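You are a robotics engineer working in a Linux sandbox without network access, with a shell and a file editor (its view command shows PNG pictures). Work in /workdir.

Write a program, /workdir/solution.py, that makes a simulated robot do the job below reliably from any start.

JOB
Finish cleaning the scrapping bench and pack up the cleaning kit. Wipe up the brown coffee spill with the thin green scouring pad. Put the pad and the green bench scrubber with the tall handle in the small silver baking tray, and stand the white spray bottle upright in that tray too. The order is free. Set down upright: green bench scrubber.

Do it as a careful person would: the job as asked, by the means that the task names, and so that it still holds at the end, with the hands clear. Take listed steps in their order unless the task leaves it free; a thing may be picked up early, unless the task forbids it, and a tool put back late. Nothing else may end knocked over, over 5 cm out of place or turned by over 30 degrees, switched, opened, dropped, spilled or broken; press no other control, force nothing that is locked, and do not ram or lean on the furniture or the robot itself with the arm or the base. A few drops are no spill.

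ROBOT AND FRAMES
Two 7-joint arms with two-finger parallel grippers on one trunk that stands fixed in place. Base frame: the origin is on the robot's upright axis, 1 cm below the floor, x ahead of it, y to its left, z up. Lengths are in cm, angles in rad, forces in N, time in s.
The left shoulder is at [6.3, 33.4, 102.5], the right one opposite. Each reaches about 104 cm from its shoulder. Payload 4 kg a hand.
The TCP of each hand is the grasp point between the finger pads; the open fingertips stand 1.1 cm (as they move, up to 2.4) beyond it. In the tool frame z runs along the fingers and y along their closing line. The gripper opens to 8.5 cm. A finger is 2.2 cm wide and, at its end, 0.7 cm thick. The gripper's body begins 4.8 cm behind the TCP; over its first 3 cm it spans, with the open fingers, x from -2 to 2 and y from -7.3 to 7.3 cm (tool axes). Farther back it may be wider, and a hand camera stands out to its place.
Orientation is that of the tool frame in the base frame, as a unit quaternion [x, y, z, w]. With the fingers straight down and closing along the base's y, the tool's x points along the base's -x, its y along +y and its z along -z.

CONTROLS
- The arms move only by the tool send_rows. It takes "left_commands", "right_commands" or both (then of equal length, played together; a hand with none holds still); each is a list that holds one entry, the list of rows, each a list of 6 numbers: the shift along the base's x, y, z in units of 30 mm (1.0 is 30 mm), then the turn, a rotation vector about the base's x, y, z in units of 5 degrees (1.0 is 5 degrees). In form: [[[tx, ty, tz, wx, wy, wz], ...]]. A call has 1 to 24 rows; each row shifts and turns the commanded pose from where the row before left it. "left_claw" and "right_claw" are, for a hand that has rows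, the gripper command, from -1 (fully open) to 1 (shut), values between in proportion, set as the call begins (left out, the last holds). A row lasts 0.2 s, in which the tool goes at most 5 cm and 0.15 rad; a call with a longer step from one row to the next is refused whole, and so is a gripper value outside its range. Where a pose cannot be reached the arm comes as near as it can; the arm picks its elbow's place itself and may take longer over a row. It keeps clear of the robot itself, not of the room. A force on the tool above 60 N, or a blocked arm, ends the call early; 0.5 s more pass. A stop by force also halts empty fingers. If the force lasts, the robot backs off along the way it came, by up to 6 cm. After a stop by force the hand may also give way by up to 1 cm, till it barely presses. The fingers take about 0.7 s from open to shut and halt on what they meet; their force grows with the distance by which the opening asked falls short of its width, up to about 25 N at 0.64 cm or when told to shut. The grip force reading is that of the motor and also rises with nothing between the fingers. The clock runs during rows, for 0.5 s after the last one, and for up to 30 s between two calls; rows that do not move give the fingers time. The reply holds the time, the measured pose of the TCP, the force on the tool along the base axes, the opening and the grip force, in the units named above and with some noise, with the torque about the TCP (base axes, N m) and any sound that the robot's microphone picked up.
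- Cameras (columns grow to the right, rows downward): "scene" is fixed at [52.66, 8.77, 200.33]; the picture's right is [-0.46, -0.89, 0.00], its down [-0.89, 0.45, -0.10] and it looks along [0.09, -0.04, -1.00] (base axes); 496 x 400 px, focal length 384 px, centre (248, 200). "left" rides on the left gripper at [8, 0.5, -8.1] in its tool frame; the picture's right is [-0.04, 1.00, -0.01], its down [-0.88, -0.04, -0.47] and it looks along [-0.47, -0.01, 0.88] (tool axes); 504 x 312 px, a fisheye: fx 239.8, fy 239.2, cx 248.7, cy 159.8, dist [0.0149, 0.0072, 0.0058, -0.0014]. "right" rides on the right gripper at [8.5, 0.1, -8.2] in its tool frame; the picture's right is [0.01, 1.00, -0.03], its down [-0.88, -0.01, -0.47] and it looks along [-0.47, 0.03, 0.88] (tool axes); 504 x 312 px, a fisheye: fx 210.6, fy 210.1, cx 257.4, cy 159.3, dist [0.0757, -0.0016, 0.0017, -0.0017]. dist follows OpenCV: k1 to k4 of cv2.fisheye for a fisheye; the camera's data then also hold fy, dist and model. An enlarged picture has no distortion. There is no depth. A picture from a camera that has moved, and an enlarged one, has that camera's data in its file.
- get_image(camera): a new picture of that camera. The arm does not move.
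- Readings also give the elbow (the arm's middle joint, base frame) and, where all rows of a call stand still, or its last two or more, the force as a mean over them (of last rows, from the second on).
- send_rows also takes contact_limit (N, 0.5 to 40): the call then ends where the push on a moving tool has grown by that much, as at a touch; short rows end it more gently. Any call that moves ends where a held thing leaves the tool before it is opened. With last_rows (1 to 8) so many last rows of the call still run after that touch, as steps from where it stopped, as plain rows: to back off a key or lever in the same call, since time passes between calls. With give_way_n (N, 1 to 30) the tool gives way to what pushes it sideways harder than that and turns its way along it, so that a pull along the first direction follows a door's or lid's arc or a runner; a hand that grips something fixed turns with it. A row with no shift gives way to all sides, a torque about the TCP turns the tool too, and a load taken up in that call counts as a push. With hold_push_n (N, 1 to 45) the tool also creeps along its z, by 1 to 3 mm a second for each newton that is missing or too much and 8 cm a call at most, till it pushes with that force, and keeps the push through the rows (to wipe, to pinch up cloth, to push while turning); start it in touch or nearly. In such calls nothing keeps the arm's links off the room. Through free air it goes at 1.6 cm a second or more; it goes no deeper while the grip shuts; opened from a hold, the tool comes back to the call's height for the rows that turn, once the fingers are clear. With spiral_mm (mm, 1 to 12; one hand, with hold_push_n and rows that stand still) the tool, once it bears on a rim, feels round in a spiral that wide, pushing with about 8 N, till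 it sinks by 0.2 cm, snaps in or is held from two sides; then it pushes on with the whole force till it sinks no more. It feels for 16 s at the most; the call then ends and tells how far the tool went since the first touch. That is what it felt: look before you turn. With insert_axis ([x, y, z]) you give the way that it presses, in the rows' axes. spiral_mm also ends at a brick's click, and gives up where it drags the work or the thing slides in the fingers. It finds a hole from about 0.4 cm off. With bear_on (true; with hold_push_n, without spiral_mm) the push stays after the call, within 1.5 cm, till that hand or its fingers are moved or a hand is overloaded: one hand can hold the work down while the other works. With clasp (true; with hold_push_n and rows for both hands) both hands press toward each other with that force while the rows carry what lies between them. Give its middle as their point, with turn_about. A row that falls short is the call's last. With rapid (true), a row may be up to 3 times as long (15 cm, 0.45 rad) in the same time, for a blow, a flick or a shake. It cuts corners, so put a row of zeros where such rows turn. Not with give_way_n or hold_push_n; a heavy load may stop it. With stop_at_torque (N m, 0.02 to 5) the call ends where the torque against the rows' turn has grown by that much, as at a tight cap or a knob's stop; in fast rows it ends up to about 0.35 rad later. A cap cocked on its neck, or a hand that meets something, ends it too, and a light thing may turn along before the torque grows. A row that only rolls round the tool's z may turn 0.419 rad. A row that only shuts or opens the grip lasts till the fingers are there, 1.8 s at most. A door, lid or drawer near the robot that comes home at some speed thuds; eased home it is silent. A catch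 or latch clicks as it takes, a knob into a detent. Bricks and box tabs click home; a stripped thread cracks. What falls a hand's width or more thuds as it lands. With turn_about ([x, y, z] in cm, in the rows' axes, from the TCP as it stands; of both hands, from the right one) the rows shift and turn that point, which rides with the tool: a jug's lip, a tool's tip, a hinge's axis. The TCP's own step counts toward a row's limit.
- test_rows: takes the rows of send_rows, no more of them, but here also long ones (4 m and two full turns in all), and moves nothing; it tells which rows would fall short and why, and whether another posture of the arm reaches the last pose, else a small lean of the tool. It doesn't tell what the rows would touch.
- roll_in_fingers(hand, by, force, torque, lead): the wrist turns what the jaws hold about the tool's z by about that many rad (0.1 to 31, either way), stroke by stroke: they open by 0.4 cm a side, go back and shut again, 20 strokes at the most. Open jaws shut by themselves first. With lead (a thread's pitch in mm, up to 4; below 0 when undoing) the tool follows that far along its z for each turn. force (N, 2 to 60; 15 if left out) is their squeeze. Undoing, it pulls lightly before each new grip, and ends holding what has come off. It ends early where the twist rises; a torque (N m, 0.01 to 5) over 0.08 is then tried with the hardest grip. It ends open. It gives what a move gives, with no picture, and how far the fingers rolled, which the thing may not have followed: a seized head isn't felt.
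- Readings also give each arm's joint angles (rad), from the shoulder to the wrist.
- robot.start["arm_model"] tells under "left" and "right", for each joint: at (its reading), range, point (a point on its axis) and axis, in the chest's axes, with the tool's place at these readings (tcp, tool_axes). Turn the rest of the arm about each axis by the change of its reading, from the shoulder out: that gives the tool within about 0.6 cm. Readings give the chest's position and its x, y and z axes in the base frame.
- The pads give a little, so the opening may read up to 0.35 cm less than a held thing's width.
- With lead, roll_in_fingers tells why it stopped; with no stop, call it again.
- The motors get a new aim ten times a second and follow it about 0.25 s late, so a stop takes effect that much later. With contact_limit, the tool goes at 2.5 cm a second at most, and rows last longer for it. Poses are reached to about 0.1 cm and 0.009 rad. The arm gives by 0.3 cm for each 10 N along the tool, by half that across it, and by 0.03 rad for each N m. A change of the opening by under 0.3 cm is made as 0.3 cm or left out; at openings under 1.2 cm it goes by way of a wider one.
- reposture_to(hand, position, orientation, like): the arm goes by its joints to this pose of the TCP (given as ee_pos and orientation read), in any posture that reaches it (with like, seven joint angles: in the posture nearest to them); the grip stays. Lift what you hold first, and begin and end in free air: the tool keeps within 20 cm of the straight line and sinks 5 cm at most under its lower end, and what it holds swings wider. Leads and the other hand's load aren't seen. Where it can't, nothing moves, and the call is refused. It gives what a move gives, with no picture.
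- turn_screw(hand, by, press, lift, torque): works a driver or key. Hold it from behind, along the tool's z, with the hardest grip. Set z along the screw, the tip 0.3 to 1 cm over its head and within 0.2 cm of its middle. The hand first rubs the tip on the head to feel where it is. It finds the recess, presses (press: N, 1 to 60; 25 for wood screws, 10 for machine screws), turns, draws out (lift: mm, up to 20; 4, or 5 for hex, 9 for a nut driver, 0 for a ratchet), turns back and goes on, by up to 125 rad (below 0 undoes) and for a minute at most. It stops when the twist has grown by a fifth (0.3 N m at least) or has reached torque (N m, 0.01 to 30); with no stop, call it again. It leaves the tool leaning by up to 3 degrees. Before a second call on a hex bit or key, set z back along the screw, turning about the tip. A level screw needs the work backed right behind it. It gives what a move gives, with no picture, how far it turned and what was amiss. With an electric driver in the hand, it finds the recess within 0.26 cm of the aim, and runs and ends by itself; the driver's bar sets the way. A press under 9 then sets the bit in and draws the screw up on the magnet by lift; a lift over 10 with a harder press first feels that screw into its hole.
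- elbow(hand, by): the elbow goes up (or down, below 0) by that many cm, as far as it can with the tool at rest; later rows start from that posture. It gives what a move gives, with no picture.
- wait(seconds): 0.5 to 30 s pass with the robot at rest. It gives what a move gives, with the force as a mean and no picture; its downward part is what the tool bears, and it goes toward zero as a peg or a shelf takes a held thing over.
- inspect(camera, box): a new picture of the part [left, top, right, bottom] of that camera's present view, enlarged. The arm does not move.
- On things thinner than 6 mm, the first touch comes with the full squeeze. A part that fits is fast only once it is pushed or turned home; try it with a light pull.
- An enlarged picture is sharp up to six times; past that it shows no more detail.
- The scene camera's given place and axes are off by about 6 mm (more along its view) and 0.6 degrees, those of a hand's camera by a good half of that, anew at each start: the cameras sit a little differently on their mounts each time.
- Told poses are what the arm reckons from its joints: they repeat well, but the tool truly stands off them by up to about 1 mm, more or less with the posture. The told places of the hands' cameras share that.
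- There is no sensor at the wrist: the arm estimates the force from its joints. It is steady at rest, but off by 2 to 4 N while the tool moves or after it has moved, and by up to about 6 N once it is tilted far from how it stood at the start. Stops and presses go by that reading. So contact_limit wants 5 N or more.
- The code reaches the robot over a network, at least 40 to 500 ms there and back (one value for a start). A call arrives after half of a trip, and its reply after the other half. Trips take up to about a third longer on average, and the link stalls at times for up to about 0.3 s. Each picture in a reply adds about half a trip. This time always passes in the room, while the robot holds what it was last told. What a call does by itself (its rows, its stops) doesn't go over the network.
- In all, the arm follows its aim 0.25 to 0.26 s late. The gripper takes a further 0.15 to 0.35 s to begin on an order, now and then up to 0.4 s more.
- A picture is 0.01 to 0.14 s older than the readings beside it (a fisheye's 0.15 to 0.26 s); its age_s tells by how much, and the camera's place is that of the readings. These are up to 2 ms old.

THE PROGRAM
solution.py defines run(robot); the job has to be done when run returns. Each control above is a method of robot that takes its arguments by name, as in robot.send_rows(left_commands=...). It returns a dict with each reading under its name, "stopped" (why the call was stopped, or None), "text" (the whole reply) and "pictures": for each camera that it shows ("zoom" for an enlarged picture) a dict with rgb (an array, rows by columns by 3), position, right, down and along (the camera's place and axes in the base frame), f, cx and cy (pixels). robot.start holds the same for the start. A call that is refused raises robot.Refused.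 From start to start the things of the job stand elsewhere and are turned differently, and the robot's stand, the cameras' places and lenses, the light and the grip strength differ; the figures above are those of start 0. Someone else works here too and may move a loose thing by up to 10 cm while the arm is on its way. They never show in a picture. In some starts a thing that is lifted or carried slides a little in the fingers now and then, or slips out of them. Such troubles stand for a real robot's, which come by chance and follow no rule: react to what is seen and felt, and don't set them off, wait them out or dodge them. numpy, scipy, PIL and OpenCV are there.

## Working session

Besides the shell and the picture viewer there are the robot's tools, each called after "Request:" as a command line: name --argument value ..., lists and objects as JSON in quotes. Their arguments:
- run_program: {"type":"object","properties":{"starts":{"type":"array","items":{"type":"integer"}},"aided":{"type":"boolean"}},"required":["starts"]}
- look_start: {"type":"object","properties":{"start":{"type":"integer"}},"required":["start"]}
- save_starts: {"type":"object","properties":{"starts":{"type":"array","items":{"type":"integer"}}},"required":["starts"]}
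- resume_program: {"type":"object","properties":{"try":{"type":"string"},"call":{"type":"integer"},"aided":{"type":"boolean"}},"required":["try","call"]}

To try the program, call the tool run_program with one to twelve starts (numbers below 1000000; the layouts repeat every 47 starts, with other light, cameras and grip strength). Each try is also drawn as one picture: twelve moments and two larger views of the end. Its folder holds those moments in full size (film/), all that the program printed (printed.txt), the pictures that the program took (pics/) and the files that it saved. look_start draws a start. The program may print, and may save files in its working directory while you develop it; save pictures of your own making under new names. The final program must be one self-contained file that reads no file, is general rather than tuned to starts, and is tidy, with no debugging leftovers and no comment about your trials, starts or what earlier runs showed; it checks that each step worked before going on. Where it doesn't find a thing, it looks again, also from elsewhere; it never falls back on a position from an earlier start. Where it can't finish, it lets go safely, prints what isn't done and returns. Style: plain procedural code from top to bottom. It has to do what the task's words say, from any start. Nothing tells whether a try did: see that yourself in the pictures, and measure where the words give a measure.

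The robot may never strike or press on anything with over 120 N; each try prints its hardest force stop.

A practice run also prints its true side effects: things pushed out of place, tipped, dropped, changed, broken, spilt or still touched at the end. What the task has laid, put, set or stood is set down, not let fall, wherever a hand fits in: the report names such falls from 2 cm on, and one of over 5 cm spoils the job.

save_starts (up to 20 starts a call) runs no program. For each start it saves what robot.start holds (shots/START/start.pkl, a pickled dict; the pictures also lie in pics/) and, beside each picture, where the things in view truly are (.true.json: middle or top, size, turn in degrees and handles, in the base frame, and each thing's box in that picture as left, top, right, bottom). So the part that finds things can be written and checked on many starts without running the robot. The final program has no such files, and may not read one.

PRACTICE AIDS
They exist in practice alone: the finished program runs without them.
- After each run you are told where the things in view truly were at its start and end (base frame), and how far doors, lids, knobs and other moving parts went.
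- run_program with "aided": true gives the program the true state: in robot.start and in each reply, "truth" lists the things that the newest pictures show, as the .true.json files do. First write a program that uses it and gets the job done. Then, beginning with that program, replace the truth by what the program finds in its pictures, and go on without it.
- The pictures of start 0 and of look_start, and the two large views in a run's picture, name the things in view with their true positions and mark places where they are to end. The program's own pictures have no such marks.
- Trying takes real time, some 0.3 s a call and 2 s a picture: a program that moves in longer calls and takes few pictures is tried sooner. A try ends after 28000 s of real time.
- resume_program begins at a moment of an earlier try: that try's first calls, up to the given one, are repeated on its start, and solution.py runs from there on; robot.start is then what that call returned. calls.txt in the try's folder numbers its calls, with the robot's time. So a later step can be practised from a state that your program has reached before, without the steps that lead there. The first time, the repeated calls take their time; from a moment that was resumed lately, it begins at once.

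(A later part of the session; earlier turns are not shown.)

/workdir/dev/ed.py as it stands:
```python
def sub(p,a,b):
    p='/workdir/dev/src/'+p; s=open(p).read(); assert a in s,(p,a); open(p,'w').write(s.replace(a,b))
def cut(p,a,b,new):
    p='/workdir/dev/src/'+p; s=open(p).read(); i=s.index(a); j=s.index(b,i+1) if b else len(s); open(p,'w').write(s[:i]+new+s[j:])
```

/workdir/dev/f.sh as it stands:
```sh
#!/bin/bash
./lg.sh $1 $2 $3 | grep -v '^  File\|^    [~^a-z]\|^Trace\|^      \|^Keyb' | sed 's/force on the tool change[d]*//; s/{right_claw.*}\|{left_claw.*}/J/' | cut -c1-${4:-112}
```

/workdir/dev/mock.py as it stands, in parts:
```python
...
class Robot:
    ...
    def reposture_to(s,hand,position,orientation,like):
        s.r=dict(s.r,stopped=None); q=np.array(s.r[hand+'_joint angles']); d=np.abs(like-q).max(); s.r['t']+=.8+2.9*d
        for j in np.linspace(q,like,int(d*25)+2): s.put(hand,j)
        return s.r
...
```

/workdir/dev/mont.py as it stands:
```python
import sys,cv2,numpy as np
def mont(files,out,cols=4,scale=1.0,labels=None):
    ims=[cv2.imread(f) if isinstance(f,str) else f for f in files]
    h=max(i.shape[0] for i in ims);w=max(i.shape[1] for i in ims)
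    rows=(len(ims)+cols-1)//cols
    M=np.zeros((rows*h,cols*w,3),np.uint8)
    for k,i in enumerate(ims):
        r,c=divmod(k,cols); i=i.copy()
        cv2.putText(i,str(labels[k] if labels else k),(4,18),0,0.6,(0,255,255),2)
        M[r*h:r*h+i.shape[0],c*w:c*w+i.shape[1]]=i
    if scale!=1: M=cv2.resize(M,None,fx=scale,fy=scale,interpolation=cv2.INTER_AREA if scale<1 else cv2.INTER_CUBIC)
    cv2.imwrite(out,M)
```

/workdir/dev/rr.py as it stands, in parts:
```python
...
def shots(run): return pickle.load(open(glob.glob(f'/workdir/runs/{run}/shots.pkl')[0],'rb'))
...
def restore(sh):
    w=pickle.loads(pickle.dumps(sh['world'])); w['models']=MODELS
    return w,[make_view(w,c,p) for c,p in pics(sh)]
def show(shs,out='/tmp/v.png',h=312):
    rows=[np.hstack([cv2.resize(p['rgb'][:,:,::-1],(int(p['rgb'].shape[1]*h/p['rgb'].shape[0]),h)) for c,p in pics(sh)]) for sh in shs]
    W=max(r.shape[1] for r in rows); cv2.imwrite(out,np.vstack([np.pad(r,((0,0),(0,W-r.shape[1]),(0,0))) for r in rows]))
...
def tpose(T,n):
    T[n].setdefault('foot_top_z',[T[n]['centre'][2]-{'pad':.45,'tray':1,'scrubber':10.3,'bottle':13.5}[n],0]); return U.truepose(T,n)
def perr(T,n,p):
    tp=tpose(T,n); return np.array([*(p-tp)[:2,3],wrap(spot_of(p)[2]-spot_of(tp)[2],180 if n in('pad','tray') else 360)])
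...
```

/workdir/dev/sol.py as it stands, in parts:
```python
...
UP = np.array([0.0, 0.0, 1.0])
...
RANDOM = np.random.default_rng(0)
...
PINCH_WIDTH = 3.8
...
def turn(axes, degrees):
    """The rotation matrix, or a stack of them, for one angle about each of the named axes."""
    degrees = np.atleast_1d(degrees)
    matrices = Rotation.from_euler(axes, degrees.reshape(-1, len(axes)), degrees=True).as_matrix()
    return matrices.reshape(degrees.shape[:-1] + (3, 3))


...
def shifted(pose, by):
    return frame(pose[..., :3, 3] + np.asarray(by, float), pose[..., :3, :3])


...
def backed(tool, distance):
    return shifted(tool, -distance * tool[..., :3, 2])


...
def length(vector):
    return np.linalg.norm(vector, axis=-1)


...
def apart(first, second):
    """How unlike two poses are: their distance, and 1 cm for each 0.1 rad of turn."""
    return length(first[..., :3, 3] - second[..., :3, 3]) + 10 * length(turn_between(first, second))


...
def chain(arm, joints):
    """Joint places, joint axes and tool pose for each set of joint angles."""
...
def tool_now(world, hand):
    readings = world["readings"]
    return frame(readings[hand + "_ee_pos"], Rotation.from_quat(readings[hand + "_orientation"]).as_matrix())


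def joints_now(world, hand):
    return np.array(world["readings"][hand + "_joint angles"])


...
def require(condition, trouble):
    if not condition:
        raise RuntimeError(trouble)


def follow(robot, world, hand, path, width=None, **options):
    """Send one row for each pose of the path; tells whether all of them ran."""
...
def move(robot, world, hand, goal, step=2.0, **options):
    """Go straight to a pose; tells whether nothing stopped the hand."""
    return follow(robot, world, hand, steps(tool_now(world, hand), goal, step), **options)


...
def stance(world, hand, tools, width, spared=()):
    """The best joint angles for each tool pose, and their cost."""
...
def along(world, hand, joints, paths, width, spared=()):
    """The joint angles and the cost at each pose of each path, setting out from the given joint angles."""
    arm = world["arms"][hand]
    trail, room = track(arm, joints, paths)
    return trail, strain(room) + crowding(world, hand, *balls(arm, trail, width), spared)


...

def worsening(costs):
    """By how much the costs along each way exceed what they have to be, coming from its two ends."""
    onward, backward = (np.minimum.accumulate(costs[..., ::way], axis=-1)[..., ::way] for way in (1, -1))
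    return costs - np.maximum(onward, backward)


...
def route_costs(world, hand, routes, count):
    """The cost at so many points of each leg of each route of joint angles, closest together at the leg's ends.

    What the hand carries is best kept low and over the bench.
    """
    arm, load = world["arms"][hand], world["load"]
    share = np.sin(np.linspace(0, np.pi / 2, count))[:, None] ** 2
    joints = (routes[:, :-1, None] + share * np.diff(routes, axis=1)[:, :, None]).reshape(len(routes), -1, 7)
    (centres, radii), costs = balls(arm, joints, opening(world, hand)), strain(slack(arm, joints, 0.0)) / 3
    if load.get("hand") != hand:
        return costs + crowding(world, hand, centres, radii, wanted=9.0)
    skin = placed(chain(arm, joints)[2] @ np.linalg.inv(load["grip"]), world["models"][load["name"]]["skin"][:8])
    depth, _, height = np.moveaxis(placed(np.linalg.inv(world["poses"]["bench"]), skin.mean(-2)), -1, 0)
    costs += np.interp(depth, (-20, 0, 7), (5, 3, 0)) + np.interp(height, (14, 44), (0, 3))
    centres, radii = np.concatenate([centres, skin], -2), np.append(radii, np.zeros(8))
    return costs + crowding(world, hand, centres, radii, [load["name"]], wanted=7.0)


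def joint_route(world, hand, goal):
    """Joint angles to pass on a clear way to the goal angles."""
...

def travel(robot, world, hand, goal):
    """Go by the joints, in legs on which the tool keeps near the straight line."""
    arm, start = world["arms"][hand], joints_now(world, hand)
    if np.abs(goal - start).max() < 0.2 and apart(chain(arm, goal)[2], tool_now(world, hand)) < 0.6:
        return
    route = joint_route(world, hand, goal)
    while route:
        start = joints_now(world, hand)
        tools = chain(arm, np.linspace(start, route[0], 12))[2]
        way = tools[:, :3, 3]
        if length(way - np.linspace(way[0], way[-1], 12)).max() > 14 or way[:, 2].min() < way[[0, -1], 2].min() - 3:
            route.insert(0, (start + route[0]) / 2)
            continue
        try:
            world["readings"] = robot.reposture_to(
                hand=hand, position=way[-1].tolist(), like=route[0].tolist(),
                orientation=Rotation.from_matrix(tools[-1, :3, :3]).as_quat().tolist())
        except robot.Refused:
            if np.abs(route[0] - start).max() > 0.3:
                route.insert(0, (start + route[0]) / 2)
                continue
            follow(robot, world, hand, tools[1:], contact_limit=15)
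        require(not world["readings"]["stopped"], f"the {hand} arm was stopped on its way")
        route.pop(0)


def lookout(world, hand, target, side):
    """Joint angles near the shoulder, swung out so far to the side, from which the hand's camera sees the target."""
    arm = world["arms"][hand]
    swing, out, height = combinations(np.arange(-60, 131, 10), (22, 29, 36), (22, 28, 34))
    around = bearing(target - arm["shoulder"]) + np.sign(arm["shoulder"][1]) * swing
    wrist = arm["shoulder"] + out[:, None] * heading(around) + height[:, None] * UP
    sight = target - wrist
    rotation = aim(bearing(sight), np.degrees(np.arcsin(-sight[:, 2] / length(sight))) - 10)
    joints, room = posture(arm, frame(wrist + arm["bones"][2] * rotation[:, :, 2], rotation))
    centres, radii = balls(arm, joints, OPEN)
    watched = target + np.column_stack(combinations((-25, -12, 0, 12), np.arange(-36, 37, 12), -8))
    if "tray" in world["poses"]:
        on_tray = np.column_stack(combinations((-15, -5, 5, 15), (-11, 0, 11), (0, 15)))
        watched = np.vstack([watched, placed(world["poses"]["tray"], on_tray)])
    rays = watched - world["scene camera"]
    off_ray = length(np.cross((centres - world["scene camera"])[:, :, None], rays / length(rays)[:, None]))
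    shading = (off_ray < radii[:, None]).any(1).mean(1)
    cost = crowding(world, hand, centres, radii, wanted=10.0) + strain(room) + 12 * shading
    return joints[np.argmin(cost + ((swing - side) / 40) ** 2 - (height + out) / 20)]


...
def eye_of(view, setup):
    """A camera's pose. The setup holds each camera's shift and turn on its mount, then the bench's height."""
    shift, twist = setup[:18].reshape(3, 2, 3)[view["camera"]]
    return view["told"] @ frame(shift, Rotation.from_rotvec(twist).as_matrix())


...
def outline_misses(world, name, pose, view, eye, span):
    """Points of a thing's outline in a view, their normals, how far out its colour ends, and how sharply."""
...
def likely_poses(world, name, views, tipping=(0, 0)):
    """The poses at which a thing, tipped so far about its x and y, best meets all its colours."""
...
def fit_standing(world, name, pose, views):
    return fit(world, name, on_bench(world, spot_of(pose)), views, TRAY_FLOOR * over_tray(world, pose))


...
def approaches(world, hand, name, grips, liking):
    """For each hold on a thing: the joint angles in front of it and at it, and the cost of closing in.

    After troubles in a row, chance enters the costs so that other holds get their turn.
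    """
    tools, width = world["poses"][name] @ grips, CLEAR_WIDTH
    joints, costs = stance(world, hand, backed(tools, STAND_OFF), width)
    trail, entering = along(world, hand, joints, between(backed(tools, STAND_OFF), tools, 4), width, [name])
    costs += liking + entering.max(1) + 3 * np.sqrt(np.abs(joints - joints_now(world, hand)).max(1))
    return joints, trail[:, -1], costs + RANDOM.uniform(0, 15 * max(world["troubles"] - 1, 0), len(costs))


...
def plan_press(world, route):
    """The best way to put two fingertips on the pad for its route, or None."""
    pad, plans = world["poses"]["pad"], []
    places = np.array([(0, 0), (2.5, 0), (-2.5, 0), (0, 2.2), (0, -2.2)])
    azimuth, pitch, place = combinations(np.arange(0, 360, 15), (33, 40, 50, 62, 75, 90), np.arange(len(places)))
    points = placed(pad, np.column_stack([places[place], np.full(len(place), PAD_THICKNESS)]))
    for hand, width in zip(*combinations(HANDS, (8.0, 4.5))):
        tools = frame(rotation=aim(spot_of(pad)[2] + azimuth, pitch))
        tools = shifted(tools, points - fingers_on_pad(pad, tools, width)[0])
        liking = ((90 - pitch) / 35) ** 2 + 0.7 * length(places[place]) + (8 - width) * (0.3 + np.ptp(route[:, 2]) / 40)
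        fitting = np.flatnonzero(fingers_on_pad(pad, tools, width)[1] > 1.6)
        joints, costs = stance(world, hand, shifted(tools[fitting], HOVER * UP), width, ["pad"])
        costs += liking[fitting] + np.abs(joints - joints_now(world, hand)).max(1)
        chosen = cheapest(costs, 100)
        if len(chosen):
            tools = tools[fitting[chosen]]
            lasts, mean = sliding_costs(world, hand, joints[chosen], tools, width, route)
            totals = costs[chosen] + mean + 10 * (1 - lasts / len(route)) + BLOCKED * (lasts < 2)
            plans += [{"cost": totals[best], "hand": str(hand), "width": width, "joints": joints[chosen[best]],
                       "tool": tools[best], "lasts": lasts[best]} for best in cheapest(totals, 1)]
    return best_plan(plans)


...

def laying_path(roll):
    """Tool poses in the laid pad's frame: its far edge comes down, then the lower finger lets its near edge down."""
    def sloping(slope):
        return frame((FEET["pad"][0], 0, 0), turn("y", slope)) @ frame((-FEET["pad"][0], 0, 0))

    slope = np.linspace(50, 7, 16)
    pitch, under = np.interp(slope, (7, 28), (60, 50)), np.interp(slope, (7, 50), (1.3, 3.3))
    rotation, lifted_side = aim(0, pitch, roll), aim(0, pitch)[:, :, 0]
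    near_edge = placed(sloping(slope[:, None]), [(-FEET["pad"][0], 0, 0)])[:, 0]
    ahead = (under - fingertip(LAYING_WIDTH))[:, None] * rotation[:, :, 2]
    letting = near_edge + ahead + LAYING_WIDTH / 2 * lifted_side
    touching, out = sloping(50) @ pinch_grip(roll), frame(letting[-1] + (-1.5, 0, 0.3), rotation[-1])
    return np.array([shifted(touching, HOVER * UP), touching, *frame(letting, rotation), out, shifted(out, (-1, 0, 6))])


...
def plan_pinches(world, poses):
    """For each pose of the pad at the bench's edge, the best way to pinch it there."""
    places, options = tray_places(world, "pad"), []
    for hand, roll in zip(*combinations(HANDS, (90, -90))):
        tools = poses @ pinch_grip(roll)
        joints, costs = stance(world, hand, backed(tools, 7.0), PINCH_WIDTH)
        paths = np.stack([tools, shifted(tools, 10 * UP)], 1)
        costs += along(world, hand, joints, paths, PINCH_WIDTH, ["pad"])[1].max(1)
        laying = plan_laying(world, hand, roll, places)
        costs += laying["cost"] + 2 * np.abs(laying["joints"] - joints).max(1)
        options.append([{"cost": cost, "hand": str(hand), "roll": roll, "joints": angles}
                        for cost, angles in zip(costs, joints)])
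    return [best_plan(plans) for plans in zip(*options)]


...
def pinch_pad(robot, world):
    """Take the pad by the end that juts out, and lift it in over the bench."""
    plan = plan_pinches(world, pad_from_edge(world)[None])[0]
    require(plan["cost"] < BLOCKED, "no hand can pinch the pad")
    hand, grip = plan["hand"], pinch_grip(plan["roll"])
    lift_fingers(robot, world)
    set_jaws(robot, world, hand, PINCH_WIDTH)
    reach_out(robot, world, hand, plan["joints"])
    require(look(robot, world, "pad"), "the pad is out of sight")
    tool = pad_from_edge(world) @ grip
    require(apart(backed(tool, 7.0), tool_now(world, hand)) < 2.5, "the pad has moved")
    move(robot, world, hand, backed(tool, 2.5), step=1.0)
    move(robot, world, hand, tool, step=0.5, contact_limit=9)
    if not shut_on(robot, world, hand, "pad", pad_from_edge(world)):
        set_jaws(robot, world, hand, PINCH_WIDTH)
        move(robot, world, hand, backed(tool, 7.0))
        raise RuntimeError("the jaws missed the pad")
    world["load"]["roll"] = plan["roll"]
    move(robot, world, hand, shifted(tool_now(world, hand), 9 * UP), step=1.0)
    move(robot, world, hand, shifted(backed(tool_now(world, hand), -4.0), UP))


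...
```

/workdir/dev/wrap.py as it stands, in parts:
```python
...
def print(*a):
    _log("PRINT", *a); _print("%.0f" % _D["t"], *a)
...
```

View /tmp/v.png

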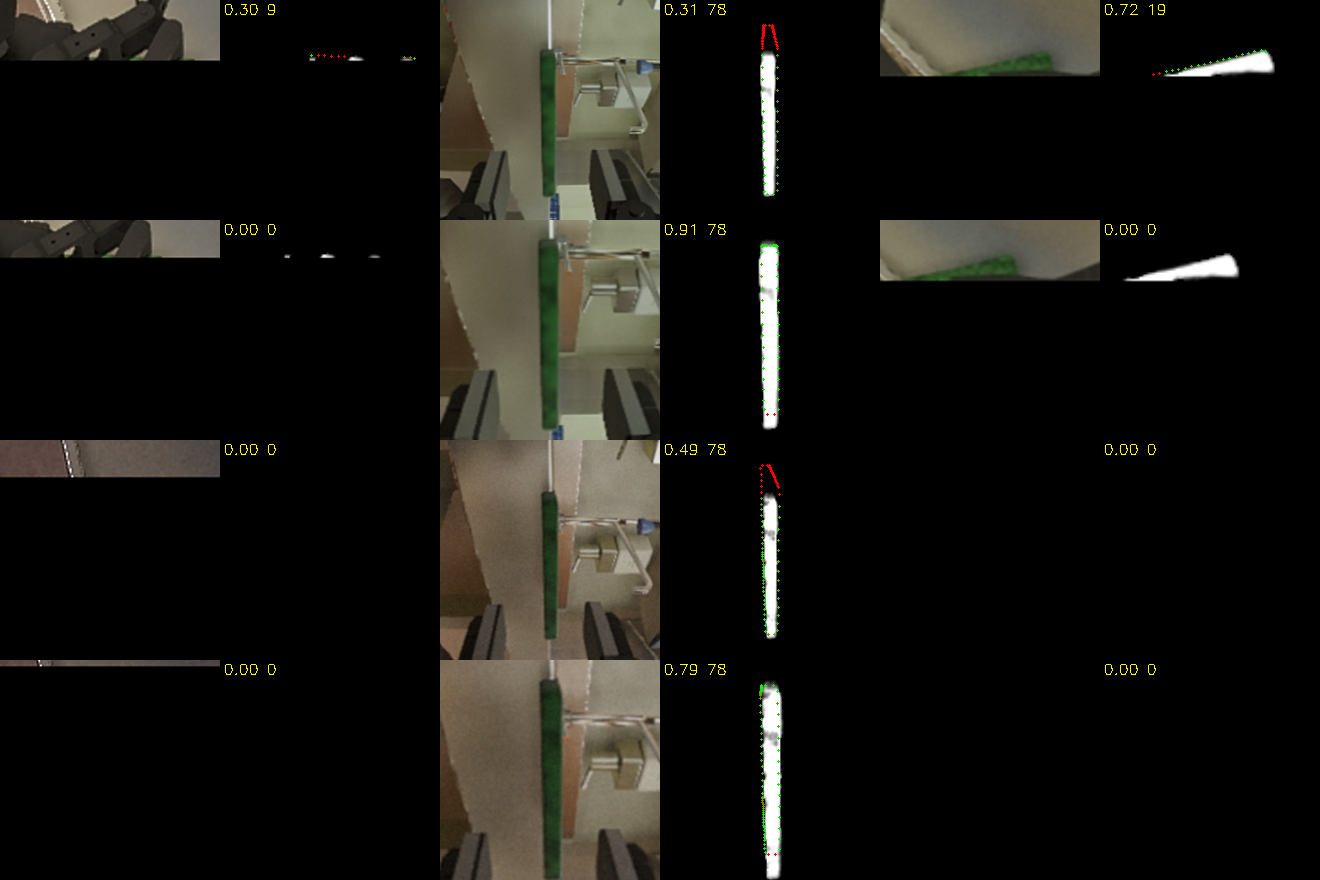

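```bash
cd /workdir/dev; sed -n 143,147p ../runs/049_start4745/calls.txt | cut -c1-300; cat > t35.py <<'EOF'
from rr import *
import re
w,_=restore(shots('049_start4745')[3]); print(w['arms']['left']['range'].T)
seen=set(); rows=[]
for f in sorted(glob.glob('/workdir/runs/0[2-4]*/log.txt')):
    run=f.split('/')[3]
    if run[:3]<'025': continue
    L=open(f).read().split('\n')
    for k,l in enumerate(L):
        m=re.search(r'REFUSED repos.*\[(.*)\] \[(.+)\]',l)
        if not m: continue
        like,now=(np.array(x.split(),float) for x in m.groups())
        nxt=next((x for x in L[k:] if ' repo ' in x or ' send ' in x),None)
        if not nxt: continue
        hand={'l':'left','r':'right'}[nxt.split()[3]]
        n=sum(m[1] in x for x in L)
        if (run,m[1]) in seen: continue
        seen.add((run,m[1])); P,_,T=chain(w['arms'][hand],np.array([like,now]))
        if (n>1 or ' send ' in nxt) and sum(r[0]==run for r in rows)<3: rows.append((run,l.split()[0],hand[0],n,like,P[0,3].round(),P[0,5].round(),T[0,:3,3].round(),round(abs(like-now).max(),1)))
for r in rows: print(*r)
EOF
python t35.py; ./f.sh 049_start4739 128 160 150; echo; n=$(grep -n "PRINT" ../runs/049_start4743/log.txt | head -1 | cut -d: -f1); sed -n "$((n-10)),$((n+6))p" ../runs/049_start4743/log.txt | cut -c1-180
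```

```text
143 310.6 s get_image
144 316.8 s reposture_to
145 318.7 s reposture_to
146 320.2 s reposture_to
147 321.7 s reposture_to
[[-3.05 -2.2  -3.05  0.03 -3.05 -2.04 -3.05]
 [ 3.05  2.2   3.05  2.53  3.05  2.04  3.05]]
025_start107 105 l 2 [ 0.53  0.89  0.    1.66 -0.01 -1.12  0.  ] [ 34.  17. 129.] [ 49.   8. 103.] [ 76.  -8. 107.] 1.1
027_start3 109 r 1 [-1.38  0.96 -1.24  2.23  0.64 -1.44 -0.09] [ 12. -67. 127.] [ 33. -51. 110.] [ 57. -54. 129.] 1.1
027_start3 110 r 1 [-1.59  0.57 -0.71  2.13  1.14 -1.56 -0.3 ] [  5. -55. 138.] [ 23. -63. 113.] [ 49. -59. 129.] 0.5
027_start3 111 r 1 [-1.69  0.38 -0.44  2.08  1.39 -1.62 -0.41] [  4. -48. 142.] [ 14. -67. 118.] [ 43. -61. 128.] 0.3
027_start58 133 r 2 [-0.37  0.35  0.09  2.04  1.14 -1.61 -0.68] [ 19. -39. 142.] [ 39. -48. 119.] [ 59. -26. 128.] 0.7
028_start142 71 l 2 [ 0.97  0.11 -0.43  2.21 -0.97 -1.42 -1.01] [  9.  30. 144.] [ 11.   7. 123.] [ 39.  -4. 132.] 2.1
028_start152 117 r 2 [-0.44  0.35  0.07  2.04  1.16 -1.62 -0.68] [ 19. -40. 142.] [ 38. -50. 119.] [ 59. -29. 128.] 0.7
042_start4713 108 l 2 [ 0.53  0.88  0.    1.65 -0.01 -1.1   0.01] [ 34.  17. 129.] [ 49.   7. 104.] [ 76.  -8. 108.] 1.2
048_start4725 188 l 2 [-0.37  0.81  0.    1.93  1.54 -1.71 -0.41] [ 34.  45. 132.] [ 46.  48. 103.] [ 56.  20. 107.] 0.9
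048_start4728 105 r 2 [ 0.34  0.89  0.    1.58 -0.44 -1.09  0.27] [ 37. -23. 129.] [ 55. -15. 104.] [ 86. -17. 109.] 0.9
048_start4732 91 r 2 [ 0.2   0.92  0.    1.57  0.16 -1.07 -0.1 ] [ 39. -27. 128.] [ 57. -22. 103.] [ 86. -12. 107.] 1.3
049_start4739 110 r 3 [ 0.31  0.97  0.    1.46 -1.19 -1.43  0.66] [ 39. -23. 126.] [ 59. -16. 102.] [ 78. -40. 107.] 1.3
049_start4745 144 l 12 [ 1.51  1.82  2.43  1.89 -0.54  1.03 -0.59] [10. -7. 92.] [ 30.  -2. 116.] [ 44.  25. 119.] 0.3
049_start4745 163 l 2 [ 1.58  1.59  2.17  1.89 -0.22  1.05 -0.95] [  7.  -9. 101.] [ 32.   0. 118.] [ 41.  30. 117.] 0.4
049_start4745 171 l 223 [ 1.61  1.55  2.13  1.89 -0.13  1.04 -1.04] [  6.  -9. 103.] [ 32.   0. 118.] [ 40.  30. 118.] 0.5
049_start4746 281 l 2 [-0.25  0.29 -0.14  2.24  1.1  -1.66 -1.53] [ 17.  36. 143.] [ 36.  37. 117.] [ 49.  11. 129.] 0.9
049_start4746 426 l 2 [-0.23  0.12 -0.11  2.18  1.34 -1.68 -1.45] [ 11.  35. 144.] [ 34.  37. 123.] [ 40.   7. 131.] 0.9
    #21 bottle m0.52 [86.3 -49.7 -34.2] err [-0.1 -0.1 -0.0] yaw -0.2 lean 0.3/0
131 send r 11 [81.2 -32.5 113.2] F[-2 -0 -9] w3.64 in[-4.0 0.0 0.2] z17.9 tilt0
    #22 bottle m0.62 [82.1 -33.0 -6.6] err [-0.1 -0.0 -0.1] yaw -0.6 lean 0.1/1
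135 send r 11 [76.6 -15.8 113.5] F[-1 -0 -4] w3.56 in[-5.1 0.0 -0.0] z17.1 tilt0
    #23 bottle m0.54 [77.0 -16.4 11.4] err [-0.1 -0.2 -0.1] yaw -0.6 lean 1.4/1
138 PRINT Trouble: there is no way to carry the bottle
138 set_down
    #24 bottle m0.55 [77.0 -16.3 12.2] err [-0.1 -0.2 -0.1] yaw 0.2 lean 1.4/1
141 PRINT Trouble: there is no way to carry the bottle
141 set_down
    #25 bottle m0.54 [77.0 -16.3 12.2] err [-0.1 -0.2 -0.1] yaw 0.2 lean 1.4/1
145 send r 11 [76.4 -16.3 117.8] F[-1 0 -9] w3.25 in[-8.7 0.1 -1.0] z17.6 tilt1
    #26 bottle m0.50 [76.8 -16.2 17.3] err [-0.2 0.1 -0.3] yaw 5.3 lean 1.0/1
149 send r 1 [76.3 -16.6 118.2] F[-1 -0 -9] w3.25 in[-8.6 0.1 -1.0] z18.1 tilt1
150 send r 5 [76.3 -16.6 115.0] F[-1 -0 -8] w3.25 in[-8.6 0.1 -1.0] z14.9 tilt2
151 send r 9 [76.3 -16.6 113.7] F[-1 0 -4] w3.25 {cl: 5} STOP9  in[-8.7 0.1 -0.9] z13.6 tilt2
151 let_go
152 MOVED bottle [0.1 0.4 -0.1] 0
152 send r 1 [76.3 -16.6 113.6] F[-2 -0 -1] w4.88 J
153 send r 4 [76.3 -16.6 112.5] F[-1 -0 -1] w4.88 {cl: 5}
154 send r 9 [71.9 -17.2 111.8] F[0 -1 -1] w4.88
158 send r 5 [66.5 -17.8 110.9] F[-1 -0 -1] w4.88

 103  240.3   send l 1 [42.8 -19.1 92.3] F[4 0 1] w0.44 {'left_claw': 1.0}  
 104  243.0   send l 9 [42.7 -19.0 101.2] F[2 -0 1] w0.44   in[0.0 -0.0 6.3] z9.3 tilt0
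 105  244.5   send l 3 [46.4 -20.8 102.2] F[3 1 1] w0.44   in[0.0 -0.0 6.3] z10.3 tilt0
 105  244.5 lay_pad
 108  244.5 views #20 3
 108  244.5     pad OK m0.74 [52.3 -23.5 -25.9] err [0.1 0.0 -0.1] yaw 0.1 lean 0.1/0
 108  244.5     scrubber OK m0.51 [93.8 4.4 -135.2] err [0.2 0.1 -0.2] yaw -0.2 lean 0.0/0
 108  244.5     bottle OK m0.70 [72.8 40.5 172.0] err [0.2 0.0 -0.1] yaw -1.0 lean 0.0/0
 108  244.5     tray OK  [56.2 15.6 46.7] err [0.0 0.0 -0.2] yaw -0.3 lean 0.0/0
 109  251.5   repo l  [58.3 -2.6 107.3] F[5 2 -1] w0.00  stopped (left hand): the held thing left the tool; the comma in[-5.0 -11.7 14.2] z0.6 tilt0
 109  251.5 PRINT Trouble: the left arm was stopped on its way
 109  251.5 step_away
 110  253.9   wait r  [49.8 -30.4 128.0] F[-1 1 -2] w8.04 {'seconds': 1.5}  in[-4.7 -11.6 14.4] z0.6 tilt0
 113  253.9 views #21 3
 113  253.9     pad NOT FOUND m0.10 [64.2 -2.1 6.5] err [-5.5 4.1 13.2] yaw 10.5 lean 14.0/0
 113  253.9 set_upright
 114  260.4   send l 8 [58.1 -2.9 115.2] F[1 -0 0] w0.00 {'contact_limit': 12}  
```

```bash
cd /workdir/dev; grep -n "while " src/*.py | grep -v '"""'; cat > t36.py <<'EOF'
from rr import *
import re
rows=[]
for f in sorted(glob.glob('/workdir/runs/0[2-4]*/log.txt')):
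    run=f.split('/')[3]
    if run[:3]<'020': continue
    L=open(f).read().split('\n'); SH=shots(run)
    for k,l in enumerate(L):
        m=re.search(r'views #(\d+)',l)
        if m and k:
            p=L[k-1].split(); r=SH[int(m[1])]['world']['readings']
            if len(p)>3 and p[2] in('repo','send'):
                h={'l':'left','r':'right'}[p[3]]; rows.append((r[h+'_elbow'][2],run,p[0],p[2],h,np.array(r[h+'_joint angles']),np.round(r[h+'_elbow'])))
for kind in ('repo','send'):
    R=sorted([r for r in rows if r[3]==kind],key=lambda r:r[0]); print(kind,len(R),np.percentile([r[0] for r in R],[1,5,20])); seen=set()
    for r in R:
        if r[1] not in seen and len(seen)<7: seen.add(r[1]); print(*r[1:])
EOF
python t36.py
```

```text
src/40_travel.py:49:    while route:
src/55_things.py:7:    while len(chosen) < count:
repo 1307 [117.07 122.91 128.4 ]
028_start162 9 repo right [ 0.39  1.24  0.06  0.33  0.37  0.65 -0.51] [ 43. -18. 116.]
042_start4721 12 repo right [ 0.39  1.23  0.07  0.36  0.37  0.64 -0.53] [ 43. -18. 117.]
049_start4740 327 repo left [ 1.22  1.23 -0.62  1.64 -0.87 -1.87 -0.97] [ 20.  -4. 117.]
021_start52 74 repo left [ 1.24  1.22 -0.61  1.76 -0.84 -1.89 -1.04] [ 19.  -4. 117.]
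025_start99 80 repo left [ 1.18  1.21 -0.62  1.9  -0.73 -1.91 -1.08] [ 22.  -3. 118.]
049_start4735 13 repo right [-0.11  1.16 -0.03  0.47 -0.8   1.15  1.27] [ 44. -38. 119.]
048_start4731 13 repo right [ 0.48  1.13  0.04  0.5   0.23  0.66 -0.35] [ 40. -16. 120.]
send 3453 [107.16 118.93 128.34]
046_start4702 132 send left [-1.13  1.85 -1.46  2.53  0.62 -0.86  1.44] [22. 70. 91.]
021_start52 245 send left [ 1.45  1.76  2.01  2.09  0.08 -1.37 -2.01] [12. -8. 94.]
049_start4731 253 send right [ 1.59  1.67  0.89  2.31 -1.42 -1.42 -0.88] [ 6.  9. 98.]
036_start78 217 send left [-0.71  1.66 -2.17  1.08  0.68  1.22  1.03] [37. 62. 99.]
049_start4745 140 send left [ 1.43  1.62  2.13  1.63 -0.72  0.93 -0.71] [ 13.  -8. 100.]
021_start49 124 send left [ 1.74  1.57  2.15  1.81 -1.02  0.78 -0.35] [  0.  -9. 102.]
047_start4702 80 send right [ 1.58  1.54  1.03  2.08 -1.15 -1.28 -0.71] [  6.   9. 103.]
```

```bash
cd /workdir/dev; python - <<'EOF'
from ed import *
cut('40_travel.py','def travel(','def lookout(','''def travel(robot, world, hand, goal):
    """Go by the joints, in legs on which the tool keeps near the straight line; off the route, a new one is found."""
    arm, start = world["arms"][hand], joints_now(world, hand)
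    if np.abs(goal - start).max() < 0.2 and apart(chain(arm, goal)[2], tool_now(world, hand)) < 0.6:
        return
    route = joint_route(world, hand, goal)
    for _ in range(40):
        start = joints_now(world, hand)
        tools = chain(arm, np.linspace(start, route[0], 12))[2]
        way = tools[:, :3, 3]
        if length(way - np.linspace(way[0], way[-1], 12)).max() > 14 or way[:, 2].min() < way[[0, -1], 2].min() - 3:
            route.insert(0, (start + route[0]) / 2)
            continue
        try:
            world["readings"] = robot.reposture_to(
                hand=hand, position=way[-1].tolist(), like=route[0].tolist(),
                orientation=Rotation.from_matrix(tools[-1, :3, :3]).as_quat().tolist())
        except robot.Refused:
            if np.abs(route[0] - start).max() > 0.3:
                route.insert(0, (start + route[0]) / 2)
                continue
            follow(robot, world, hand, tools[1:], contact_limit=15)
        require(not world["readings"]["stopped"], f"the {hand} arm was stopped: {world['readings']['stopped']}")
        astray = np.abs(route.pop(0) - joints_now(world, hand)).max() > 0.12
        if not route:
            return
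        if astray:
            route = joint_route(world, hand, goal)
    raise RuntimeError(f"the {hand} arm does not get through")


''')
sub('40_travel.py','''    What the hand carries is best kept low and over the bench.''','''    The elbow is best kept above the shoulder, and what the hand carries low and over the bench.''')
sub('40_travel.py','''    if load.get("hand") != hand:
        return costs +''','''    costs += 15 * np.maximum(np.abs(joints[..., 1]) - 1.25, 0)
    if load.get("hand") != hand:
        return costs +''')
sub('30_room.py','''def worsening(costs):''','''def chance(world, count):
    """Random costs that give other choices their turn after troubles in a row."""
    return RANDOM.uniform(0, 15 * np.clip(world["troubles"] - 1, 0, 5), count)


def worsening(costs):''')
sub('62_carry.py','''    """For each hold on a thing: the joint angles in front of it and at it, and the cost of closing in.

    After troubles in a row, chance enters the costs so that other holds get their turn.
    """
''','''    """For each hold on a thing: the joint angles in front of it and at it, and the cost of closing in."""
''')
sub('62_carry.py','''costs + RANDOM.uniform(0, 15 * max(world["troubles"] - 1, 0), len(costs))''','''costs + chance(world, len(costs))''')
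sub('65_slide.py','''+ np.abs(joints - joints_now(world, hand)).max(1)
''','''+ np.abs(joints - joints_now(world, hand)).max(1) + chance(world, len(costs)) / 3
''')
sub('70_pad.py','''def laying_path(roll):''','''def before_pinch(tools):
    """The poses behind and above those of a pinch, from which the hand's camera sees the pad's top."""
    return shifted(backed(tools, 6.0), 8 * UP)


def laying_path(roll):''')
sub('70_pad.py','''        joints, costs = stance(world, hand, backed(tools, 7.0), PINCH_WIDTH)
        paths = np.stack([tools, shifted(tools, 10 * UP)], 1)
        costs += along(world, hand, joints, paths, PINCH_WIDTH, ["pad"])[1].max(1)
''','''        joints, costs = stance(world, hand, before_pinch(tools), PINCH_WIDTH)
        paths = np.stack([backed(tools, 6.0), tools, shifted(tools, 10 * UP)], 1)
        costs += along(world, hand, joints, paths, PINCH_WIDTH, ["pad"])[1].max(1) + chance(world, len(costs))
''')
sub('70_pad.py','''    require(apart(backed(tool, 7.0), tool_now(world, hand)) < 2.5, "the pad has moved")
''','''    require(apart(before_pinch(tool), tool_now(world, hand)) < 2.5, "the pad has moved")
    move(robot, world, hand, backed(tool, 6.0), step=1.0)
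''')
sub('70_pad.py','''        move(robot, world, hand, backed(tool, 7.0))
''','''        move(robot, world, hand, backed(tool, 6.0))
''')
EOF
./build.sh; awk 'length>120' sol.py; grep "MOVED tray" ../runs/049_start4731/log.txt; ./f.sh 049_start4740 110 128 130; python slips.py 049 2>&1 | tail -12 | cut -c1-160
```

```text
  23   51.8 MOVED tray [0.3 5.3 0.0] 0
    #21 pad m0.76 [46.4 -35.5 -32.9] err [0.3 -2.4 -0.4] yaw -10.9 
110 PRINT Trouble: the pad has moved
111 repo l 28 -16 111 
112 repo l 56 14 105 
113 repo l 45 50 127 
114 send l 1 [45.3 49.8 127.0] F[-2 3 1] w6.09 J
114 survey
    #22 pad NOT FOUND m0.65 [46.4 -35.5 -32.9] err [0.3 -2.4 -0.4] yaw -10.9 
    #22 pad m0.59 [46.5 -38.0 158.9] err [0.4 -4.9 -3.0] yaw 0.9 lean 0.7/0
117 pack_pad
117 slide_pad edge_places
117 drag
117 press_pad
118 repo r 46 -38 96 
    #23 pad m0.56 [46.0 -32.9 158.4] err [-0.1 0.2 -0.4] yaw 0.4 
121 pinch_pad
122 send l 1 [45.3 49.8 127.0] F[-3 3 0] w3.75 J
123 repo r 44 -26 130 
124 repo l 54 74 120 
125 repo l 64 23 112 
126 repo l 28 -17 114 
127 repo l 33 -28 92 

049_start4731 185:w0.00 [ -8.7 -12.2   8.4] tilt66; 228:w3.00 [-0.5  0.   0.4] tilt7
049_start4735 141:w0.00 [-0.1 -0.3  4.7] tilt3; 182:w3.04 [-0.6  0.1  2.3] tilt17; 242:w2.16 [-2.2 -0.4  2.3] tilt12
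049_start4737 118:w3.15 [-0.7 -0.2  1. ] tilt8; 122:w3.36 [-1.8 -0.4 -0.3] tilt3; 130:w3.28 [-0.3  0.3 -1. ] tilt9; 182:w2.16 [-0.7  0.1 -0.2] tilt1
049_start4738 117:w2.16 [-0.4  0.   0.5] tilt8
049_start4739 89:w0.44 [-0.2 -0.1  0.6] tilt50; 135:w3.56 [-1.1  0.  -0.2] tilt0; 145:w3.25 [-3.6  0.1 -1. ] tilt1; 243:w2.16 [0.1 0.3 2. ] tilt8
049_start4740 
049_start4741 
049_start4742 84:w0.40 [ 0.1 -0.1  0.6] tilt50
049_start4743 109:w0.00 [ -5.  -11.7   7.9] tilt0; 212:w2.96 [-0.6 -0.1  0. ] tilt1
049_start4744 
049_start4745 123:w2.96 [-0.6  0.1 -0.1] tilt4
049_start4746 
```

```bash
cd /workdir/dev; cat mock.py; python - <<'EOF'
import pickle
L=pickle.load(open('/workdir/dev/layouts.pkl','rb')); print(type(L),len(L)); x=L[0]; print(type(x), x.keys() if hasattr(x,'keys') else len(x))
EOF
```

```text
"""Kinematic stand-in for the robot with true poses in place of the cameras."""
import sys,glob,time,pickle,traceback
open('/workdir/dev/sol.py','w').write(''.join(open(f).read() for f in sorted(glob.glob('/workdir/dev/src/*.py'))))
import sol as S, util as U, numpy as np
from sol import *
np.set_printoptions(suppress=True,precision=1,linewidth=200)
MODELS=build_models(); S.build_model=lambda p:next(MODELS[n] for n in PARTS if PARTS[n] is p)
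HANDLE_HOLD=HANDLE_TOP-5.2*HANDLE_AXIS
def layout(i):
    try: L=pickle.load(open('layouts.pkl','rb'))
    except Exception: L={}
    if i not in L:
        s,T=U.shot(i); w=first_world(s); w['setup'][18]=z=T['tray']['foot_top_z'][0]
        for n in FEET: T[n].setdefault('foot_top_z',[z,0]); w['poses'][n]=on_bench(w,spot_of(U.truepose(T,n)))
        v=[make_view(w,c,s['pictures'][c]) for c in CAMERAS]; locate_bench(w,v); sp=find_spill(w,v[:1])
        if sp is None or len(sp)<20: sp=find_spill(w,v)
        L[i]=(w['poses'],sp,z); pickle.dump(L,open('layouts.pkl','wb'))
    return L[i]
class Robot:
    class Refused(Exception): pass
    def __init__(s,i,jit=0):
        s.start,_=U.shot(i); s.r={k:v for k,v in s.start.items() if k!='pictures'}; s.r['stopped']=None
        P,s.spill,s.z=layout(i); s.P=dict(P); s.arms={h:read_arm(s.start,h) for h in HANDS}; s.held=None; s.log=[]; s.pics=0; s.worst={}
        if jit:
            g=np.random.default_rng(jit*100+i)
            for n in PARTS:
                for _ in range(99):
                    sp=spot_of(s.P[n])+g.uniform(3,10)*heading(g.uniform(0,360))+g.uniform(-180,180)*UP; d=offsets_from(P['bench'],sp)[0]
                    if min(foot_gap(n,sp,o,spot_of(s.P[o])) for o in FEET if o!=n)>2 and 10<d<58-extent(n,sp,spot_of(P['bench'])[2]) and length((s.spill-sp)[:,:2]).min()>10 and min(length((sp-a['shoulder'])[:2]) for a in s.arms.values())<97:
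                        s.P[n]=frame([*sp[:2],s.z],turn('z',sp[2])); break
    def put(s,h,q):
        old=frame(s.r[h+'_ee_pos'],Rotation.from_quat(s.r[h+'_orientation']).as_matrix()); T=chain(s.arms[h],q)[2]; w=min(s.r[h+'_width'],8.5)
        s.r.update({h+'_joint angles':q,h+'_ee_pos':T[:3,3],h+'_orientation':Rotation.from_matrix(T[:3,:3]).as_quat()})
        if s.held and s.held[0]==h: s.P[s.held[1]]=T@s.held[2]
        elif s.onpad(old,w) and s.onpad(T,w):
            a=spot_of(s.P['pad']); b=spot_of(T@np.linalg.inv(old)@s.P['pad']); d=b-a; d[2]=wrap(d[2]); b=a+d*(.93,.93,.75 if w>6 else .5)
            s.P['pad']=frame([*b[:2],s.P['pad'][2,3]],turn('z',b[2])); s.spill=s.spill[(np.abs(offsets_from(s.P['pad'],s.spill))>(7,4.5)).any(1)]; s.dragged=getattr(s,'dragged',0)+length(d[:2])
            g=min(foot_gap('pad',b,o,spot_of(s.P[o])) for o in FEET if o!='pad'); s.worst['slide']=min(s.worst.get('slide',9),g)
        c,r=balls(s.arms[h],q,w)
        if s.held and s.held[0]==h and s.held[1] in TALL and s.P[s.held[1]][2,3]>s.z+1.5: s.worst['tq']=min(s.worst.get('tq',9),1+spare_torque(s.arms[h],q,WEIGHTS[s.held[1]]))
        if s.held and s.held[0]==h: k=placed(s.P[s.held[1]],MODELS[s.held[1]]['points'][::5]); c=np.vstack([c,k]); r=np.r_[r,np.zeros(len(k))]
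        for n in TALL:
            if (s.held and s.held[1]==n) or length(np.cross(placed(s.P[n],[HANDLE_HOLD if n=='scrubber' else (0,0,18.3)])[0]-T[:3,3],T[:3,2]))<2: continue
            l=placed(np.linalg.inv(s.P[n]),c); g=min((length(np.maximum(np.maximum(lo-l,l-hi),0))-r).min() for lo,hi in np.array(BOXES[n])); s.worst[n[:3]]=min(s.worst.get(n[:3],9),g)
    def onpad(s,T,w):
        m,ins=fingers_on_pad(s.P['pad'],T[None],w); return T[2,2]<-.4 and ins[0]>-.3 and m[0,2]<s.P['pad'][2,3]+1.0
    def send_rows(s,contact_limit=None,**kw):
        h='left' if 'left_commands' in kw else 'right'; s.r=dict(s.r,stopped=None); s.r['t']+=.7
        T=frame(s.r[h+'_ee_pos'],Rotation.from_quat(s.r[h+'_orientation']).as_matrix())
        if h+'_claw' in kw:
            w=(1-kw[h+'_claw'])*4.25; s.r['t']+=.8
            if w<.1:
                for n,p,ww in (('pad',(6.5,0,.45),.47),('pad',(-6.5,0,.45),.47),('scrubber',HANDLE_HOLD,2.2),('bottle',(0,0,18.3),3)):
                    if length(placed(s.P[n],[p])[0]-T[:3,3])<2.2: s.held=(h,n,np.linalg.inv(T)@s.P[n]); w=ww; g=np.linalg.inv(s.held[2]); s.log.append(f'{n[:3]}:{h[0]}'+('%d'%abs(bearing(g[:3,2])) if n=='bottle' else ''))
            elif s.held and s.held[0]==h:
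                n=s.held[1]; s.held=None; sp=spot_of(s.P[n])
                if n=='pad': e=np.sign(-s.P[n][2,0]); sp[:2]=(placed(s.P[n],[(7.5*e,0,0)])[0]-7.5*e*heading(sp[2]))[:2]
                s.P[n]=frame([*sp[:2],s.z+.35*over_tray({'poses':s.P},s.P[n])],turn('z',sp[2]))
            s.r[h+'_width']=w
        for row in np.array(kw[h+'_commands'][0]):
            if length(row[:3])*3>5 or np.radians(length(row[3:])*5)>.15: raise s.Refused('long row')
            T=frame(T[:3,3]+3*row[:3],Rotation.from_rotvec(np.radians(5*row[3:])).as_matrix()@T[:3,:3]); s.r['t']+=.2
            q,miss=settle(s.arms[h],np.array(s.r[h+'_joint angles']),T,3)
            if miss>.3 or (q<s.arms[h]['range'][:,0]).any() or (q>s.arms[h]['range'][:,1]).any(): s.worst['LIMIT']=0
            s.put(h,q)
            if contact_limit and row[2]<0 and (s.onpad(T,s.r[h+'_width']) if not s.held else s.held[1]!='pad' and s.P[s.held[1]][2,3]<s.z+.35): s.r['stopped']='force'; break
        return s.r
    def wait(s,seconds): return s.r
    def reposture_to(s,hand,position,orientation,like):
        s.r=dict(s.r,stopped=None); q=np.array(s.r[hand+'_joint angles']); d=np.abs(like-q).max(); s.r['t']+=.8+2.9*d
        for j in np.linspace(q,like,int(d*25)+2): s.put(hand,j)
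        return s.r
def trial(i,jit=0,verbose=False):
    R=Robot(i,jit); S.RANDOM=np.random.default_rng(0); keep={k:getattr(S,k) for k in ('locate_bench','find_spill','brownness')}
    def tv(robot,world,cameras=CAMERAS): R.pics+=len(cameras); world['setup'][18]=R.z; R.w=world; return []
    def loc(w,n,v):
        if w['load'].get('name')==n: return ll(w,v)
        w['poses'][n]=R.P[n]; return True
    def ll(w,v): l=w['load']; w['poses'][l['name']]=tool_now(w,l['hand'])@np.linalg.inv(l['grip']); return True
    S.take_views=tv; S.locate=loc; S.fit_freely=lambda w,n,g,v:{'pose':R.P[n],'match':1}; S.locate_load=ll; S.locate_bench=lambda w,v:w['poses'].update(bench=R.P['bench']); S.find_spill=lambda w,v:R.spill; S.close_up=lambda *a:[]
    S.brownness=lambda w,v,c:(np.array([len(R.spill) and length(R.spill-x).min()<.1 for x in c],float),np.ones(len(c),bool))
    S.print=lambda *a:(R.log.append(' '.join(map(str,a))[:4 if a[0][:4]=='Done' else 60]),verbose and traceback.print_exc())
    t=time.process_time()
    try: S.run(R)
    except Exception: traceback.print_exc()
    for k,v in keep.items(): setattr(S,k,v)
    w={'poses':R.P}; gap=min([wall_gaps(w,n,spot_of(R.P[n])).min() for n in PARTS]+[foot_gap(a,spot_of(R.P[a]),b,spot_of(R.P[b])) for a in PARTS for b in PARTS if a<b])
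    print(f"{i}/{jit} t{R.r['t']:.0f} cpu{time.process_time()-t:.0f} pics{R.pics} drag{getattr(R,'dragged',0):.0f} gap{gap:.1f}",' '.join(f'{k}{v:.1f}' for k,v in R.worst.items() if v<(2 if k=="slide" else 1.2)),'|',' '.join(R.log[:9]),flush=True)
    return R
if __name__=='__main__':
    for jit in eval(sys.argv[2]) if len(sys.argv)>2 else [0]:
        for i in eval(sys.argv[1]): trial(i,jit,len(sys.argv)>3)
def draw(w,P=None,k=3):
    P=P or w['poses']; im=np.full((int(125*k),int(190*k),3),255,np.uint8); px=lambda p:np.round(np.stack([(75-p[...,1])*k,(120-p[...,0])*k],-1)).astype(np.int32)
    for n in P:
        for lo,hi in BOXES[n]: cv2.polylines(im,[px(placed(P[n],[(lo[0],lo[1],0),(hi[0],lo[1],0),(hi[0],hi[1],0),(lo[0],hi[1],0)]))],True,{'pad':(0,120,0),'scrubber':(0,200,150),'bottle':(200,100,0)}.get(n,(90,90,90)))
    for h in HANDS:
        for c,r in zip(*balls_now(w,h)): cv2.circle(im,tuple(int(x) for x in px(c)),int(r*k),(200,200,255))
        cv2.circle(im,tuple(int(x) for x in px(w['arms'][h]['shoulder'])),80*k,(0,0,255))
    return im
<class 'dict'> 37
<class 'tuple'> 3
```

Request:
save_starts --starts '[37,38,39,40,41,42,43,44,45,46]'

```text
shots/37: start.pkl, pics/000_scene.true.json, pics/000_right.true.json, pics/000_left.true.json
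shots/38: start.pkl, pics/000_scene.true.json, pics/000_right.true.json, pics/000_left.true.json
shots/39: start.pkl, pics/000_scene.true.json, pics/000_right.true.json, pics/000_left.true.json
shots/40: start.pkl, pics/000_scene.true.json, pics/000_right.true.json, pics/000_left.true.json
shots/41: start.pkl, pics/000_scene.true.json, pics/000_right.true.json, pics/000_left.true.json
shots/42: start.pkl, pics/000_scene.true.json, pics/000_right.true.json, pics/000_left.true.json
shots/43: start.pkl, pics/000_scene.true.json, pics/000_right.true.json, pics/000_left.true.json
shots/44: start.pkl, pics/000_scene.true.json, pics/000_right.true.json, pics/000_left.true.json
shots/45: start.pkl, pics/000_scene.true.json, pics/000_right.true.json, pics/000_left.true.json
shots/46: start.pkl, pics/000_scene.true.json, pics/000_right.true.json, pics/000_left.true.json
```

```bash
cd /workdir/dev; cat > t34.py <<'EOF'
from rr import *
out=[]
for run,k in (('049_start4740',22),):
    sh=shots(run)[k]; w,views=restore(sh); T=sh['truth']; known=w['poses']['pad']
    u=fit_standing(w,'pad',known,views); F=[fit_standing(w,'pad',p,views) for p in likely_poses(w,'pad',views)]; t=fit_standing(w,'pad',tpose(T,'pad'),views)
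    print(run,k,'known',perr(T,'pad',known))
    for l,x in [('unmoved',u),('true',t)]+[('found',f) for f in F]:
        print('  ',l,perr(T,'pad',x['pose']),round(x['match'],2),round(x['evidence']),[len(outline_misses(w,'pad',x['pose'],v,eye_of(v,x['setup']),.4)[0]) for v in views])
    show([sh])
EOF
python t34.py
```

```text
049_start4740 22 known [  0.33  -2.4  -10.89]
   unmoved [0.18 0.1  0.43] 0.3 5 [0, 78, 0]
   true [0.18 0.1  0.42] 0.3 5 [0, 78, 0]
   found [0.18 0.1  0.42] 0.3 5 [0, 78, 0]
   found [0.18 0.1  0.42] 0.3 5 [0, 78, 0]
   found [27.67 77.04 11.42] 0.0 -44 [49, 45, 45]
   found [ 27.08  82.84 -87.23] 0.01 -27 [45, 20, 35]
   found [28.32 83.03 82.6 ] 0.0 -29 [43, 22, 38]
   found [27.75 77.83  9.8 ] 0.0 -41 [57, 43, 45]
   found [0.18 0.1  0.42] 0.3 5 [0, 78, 0]
```

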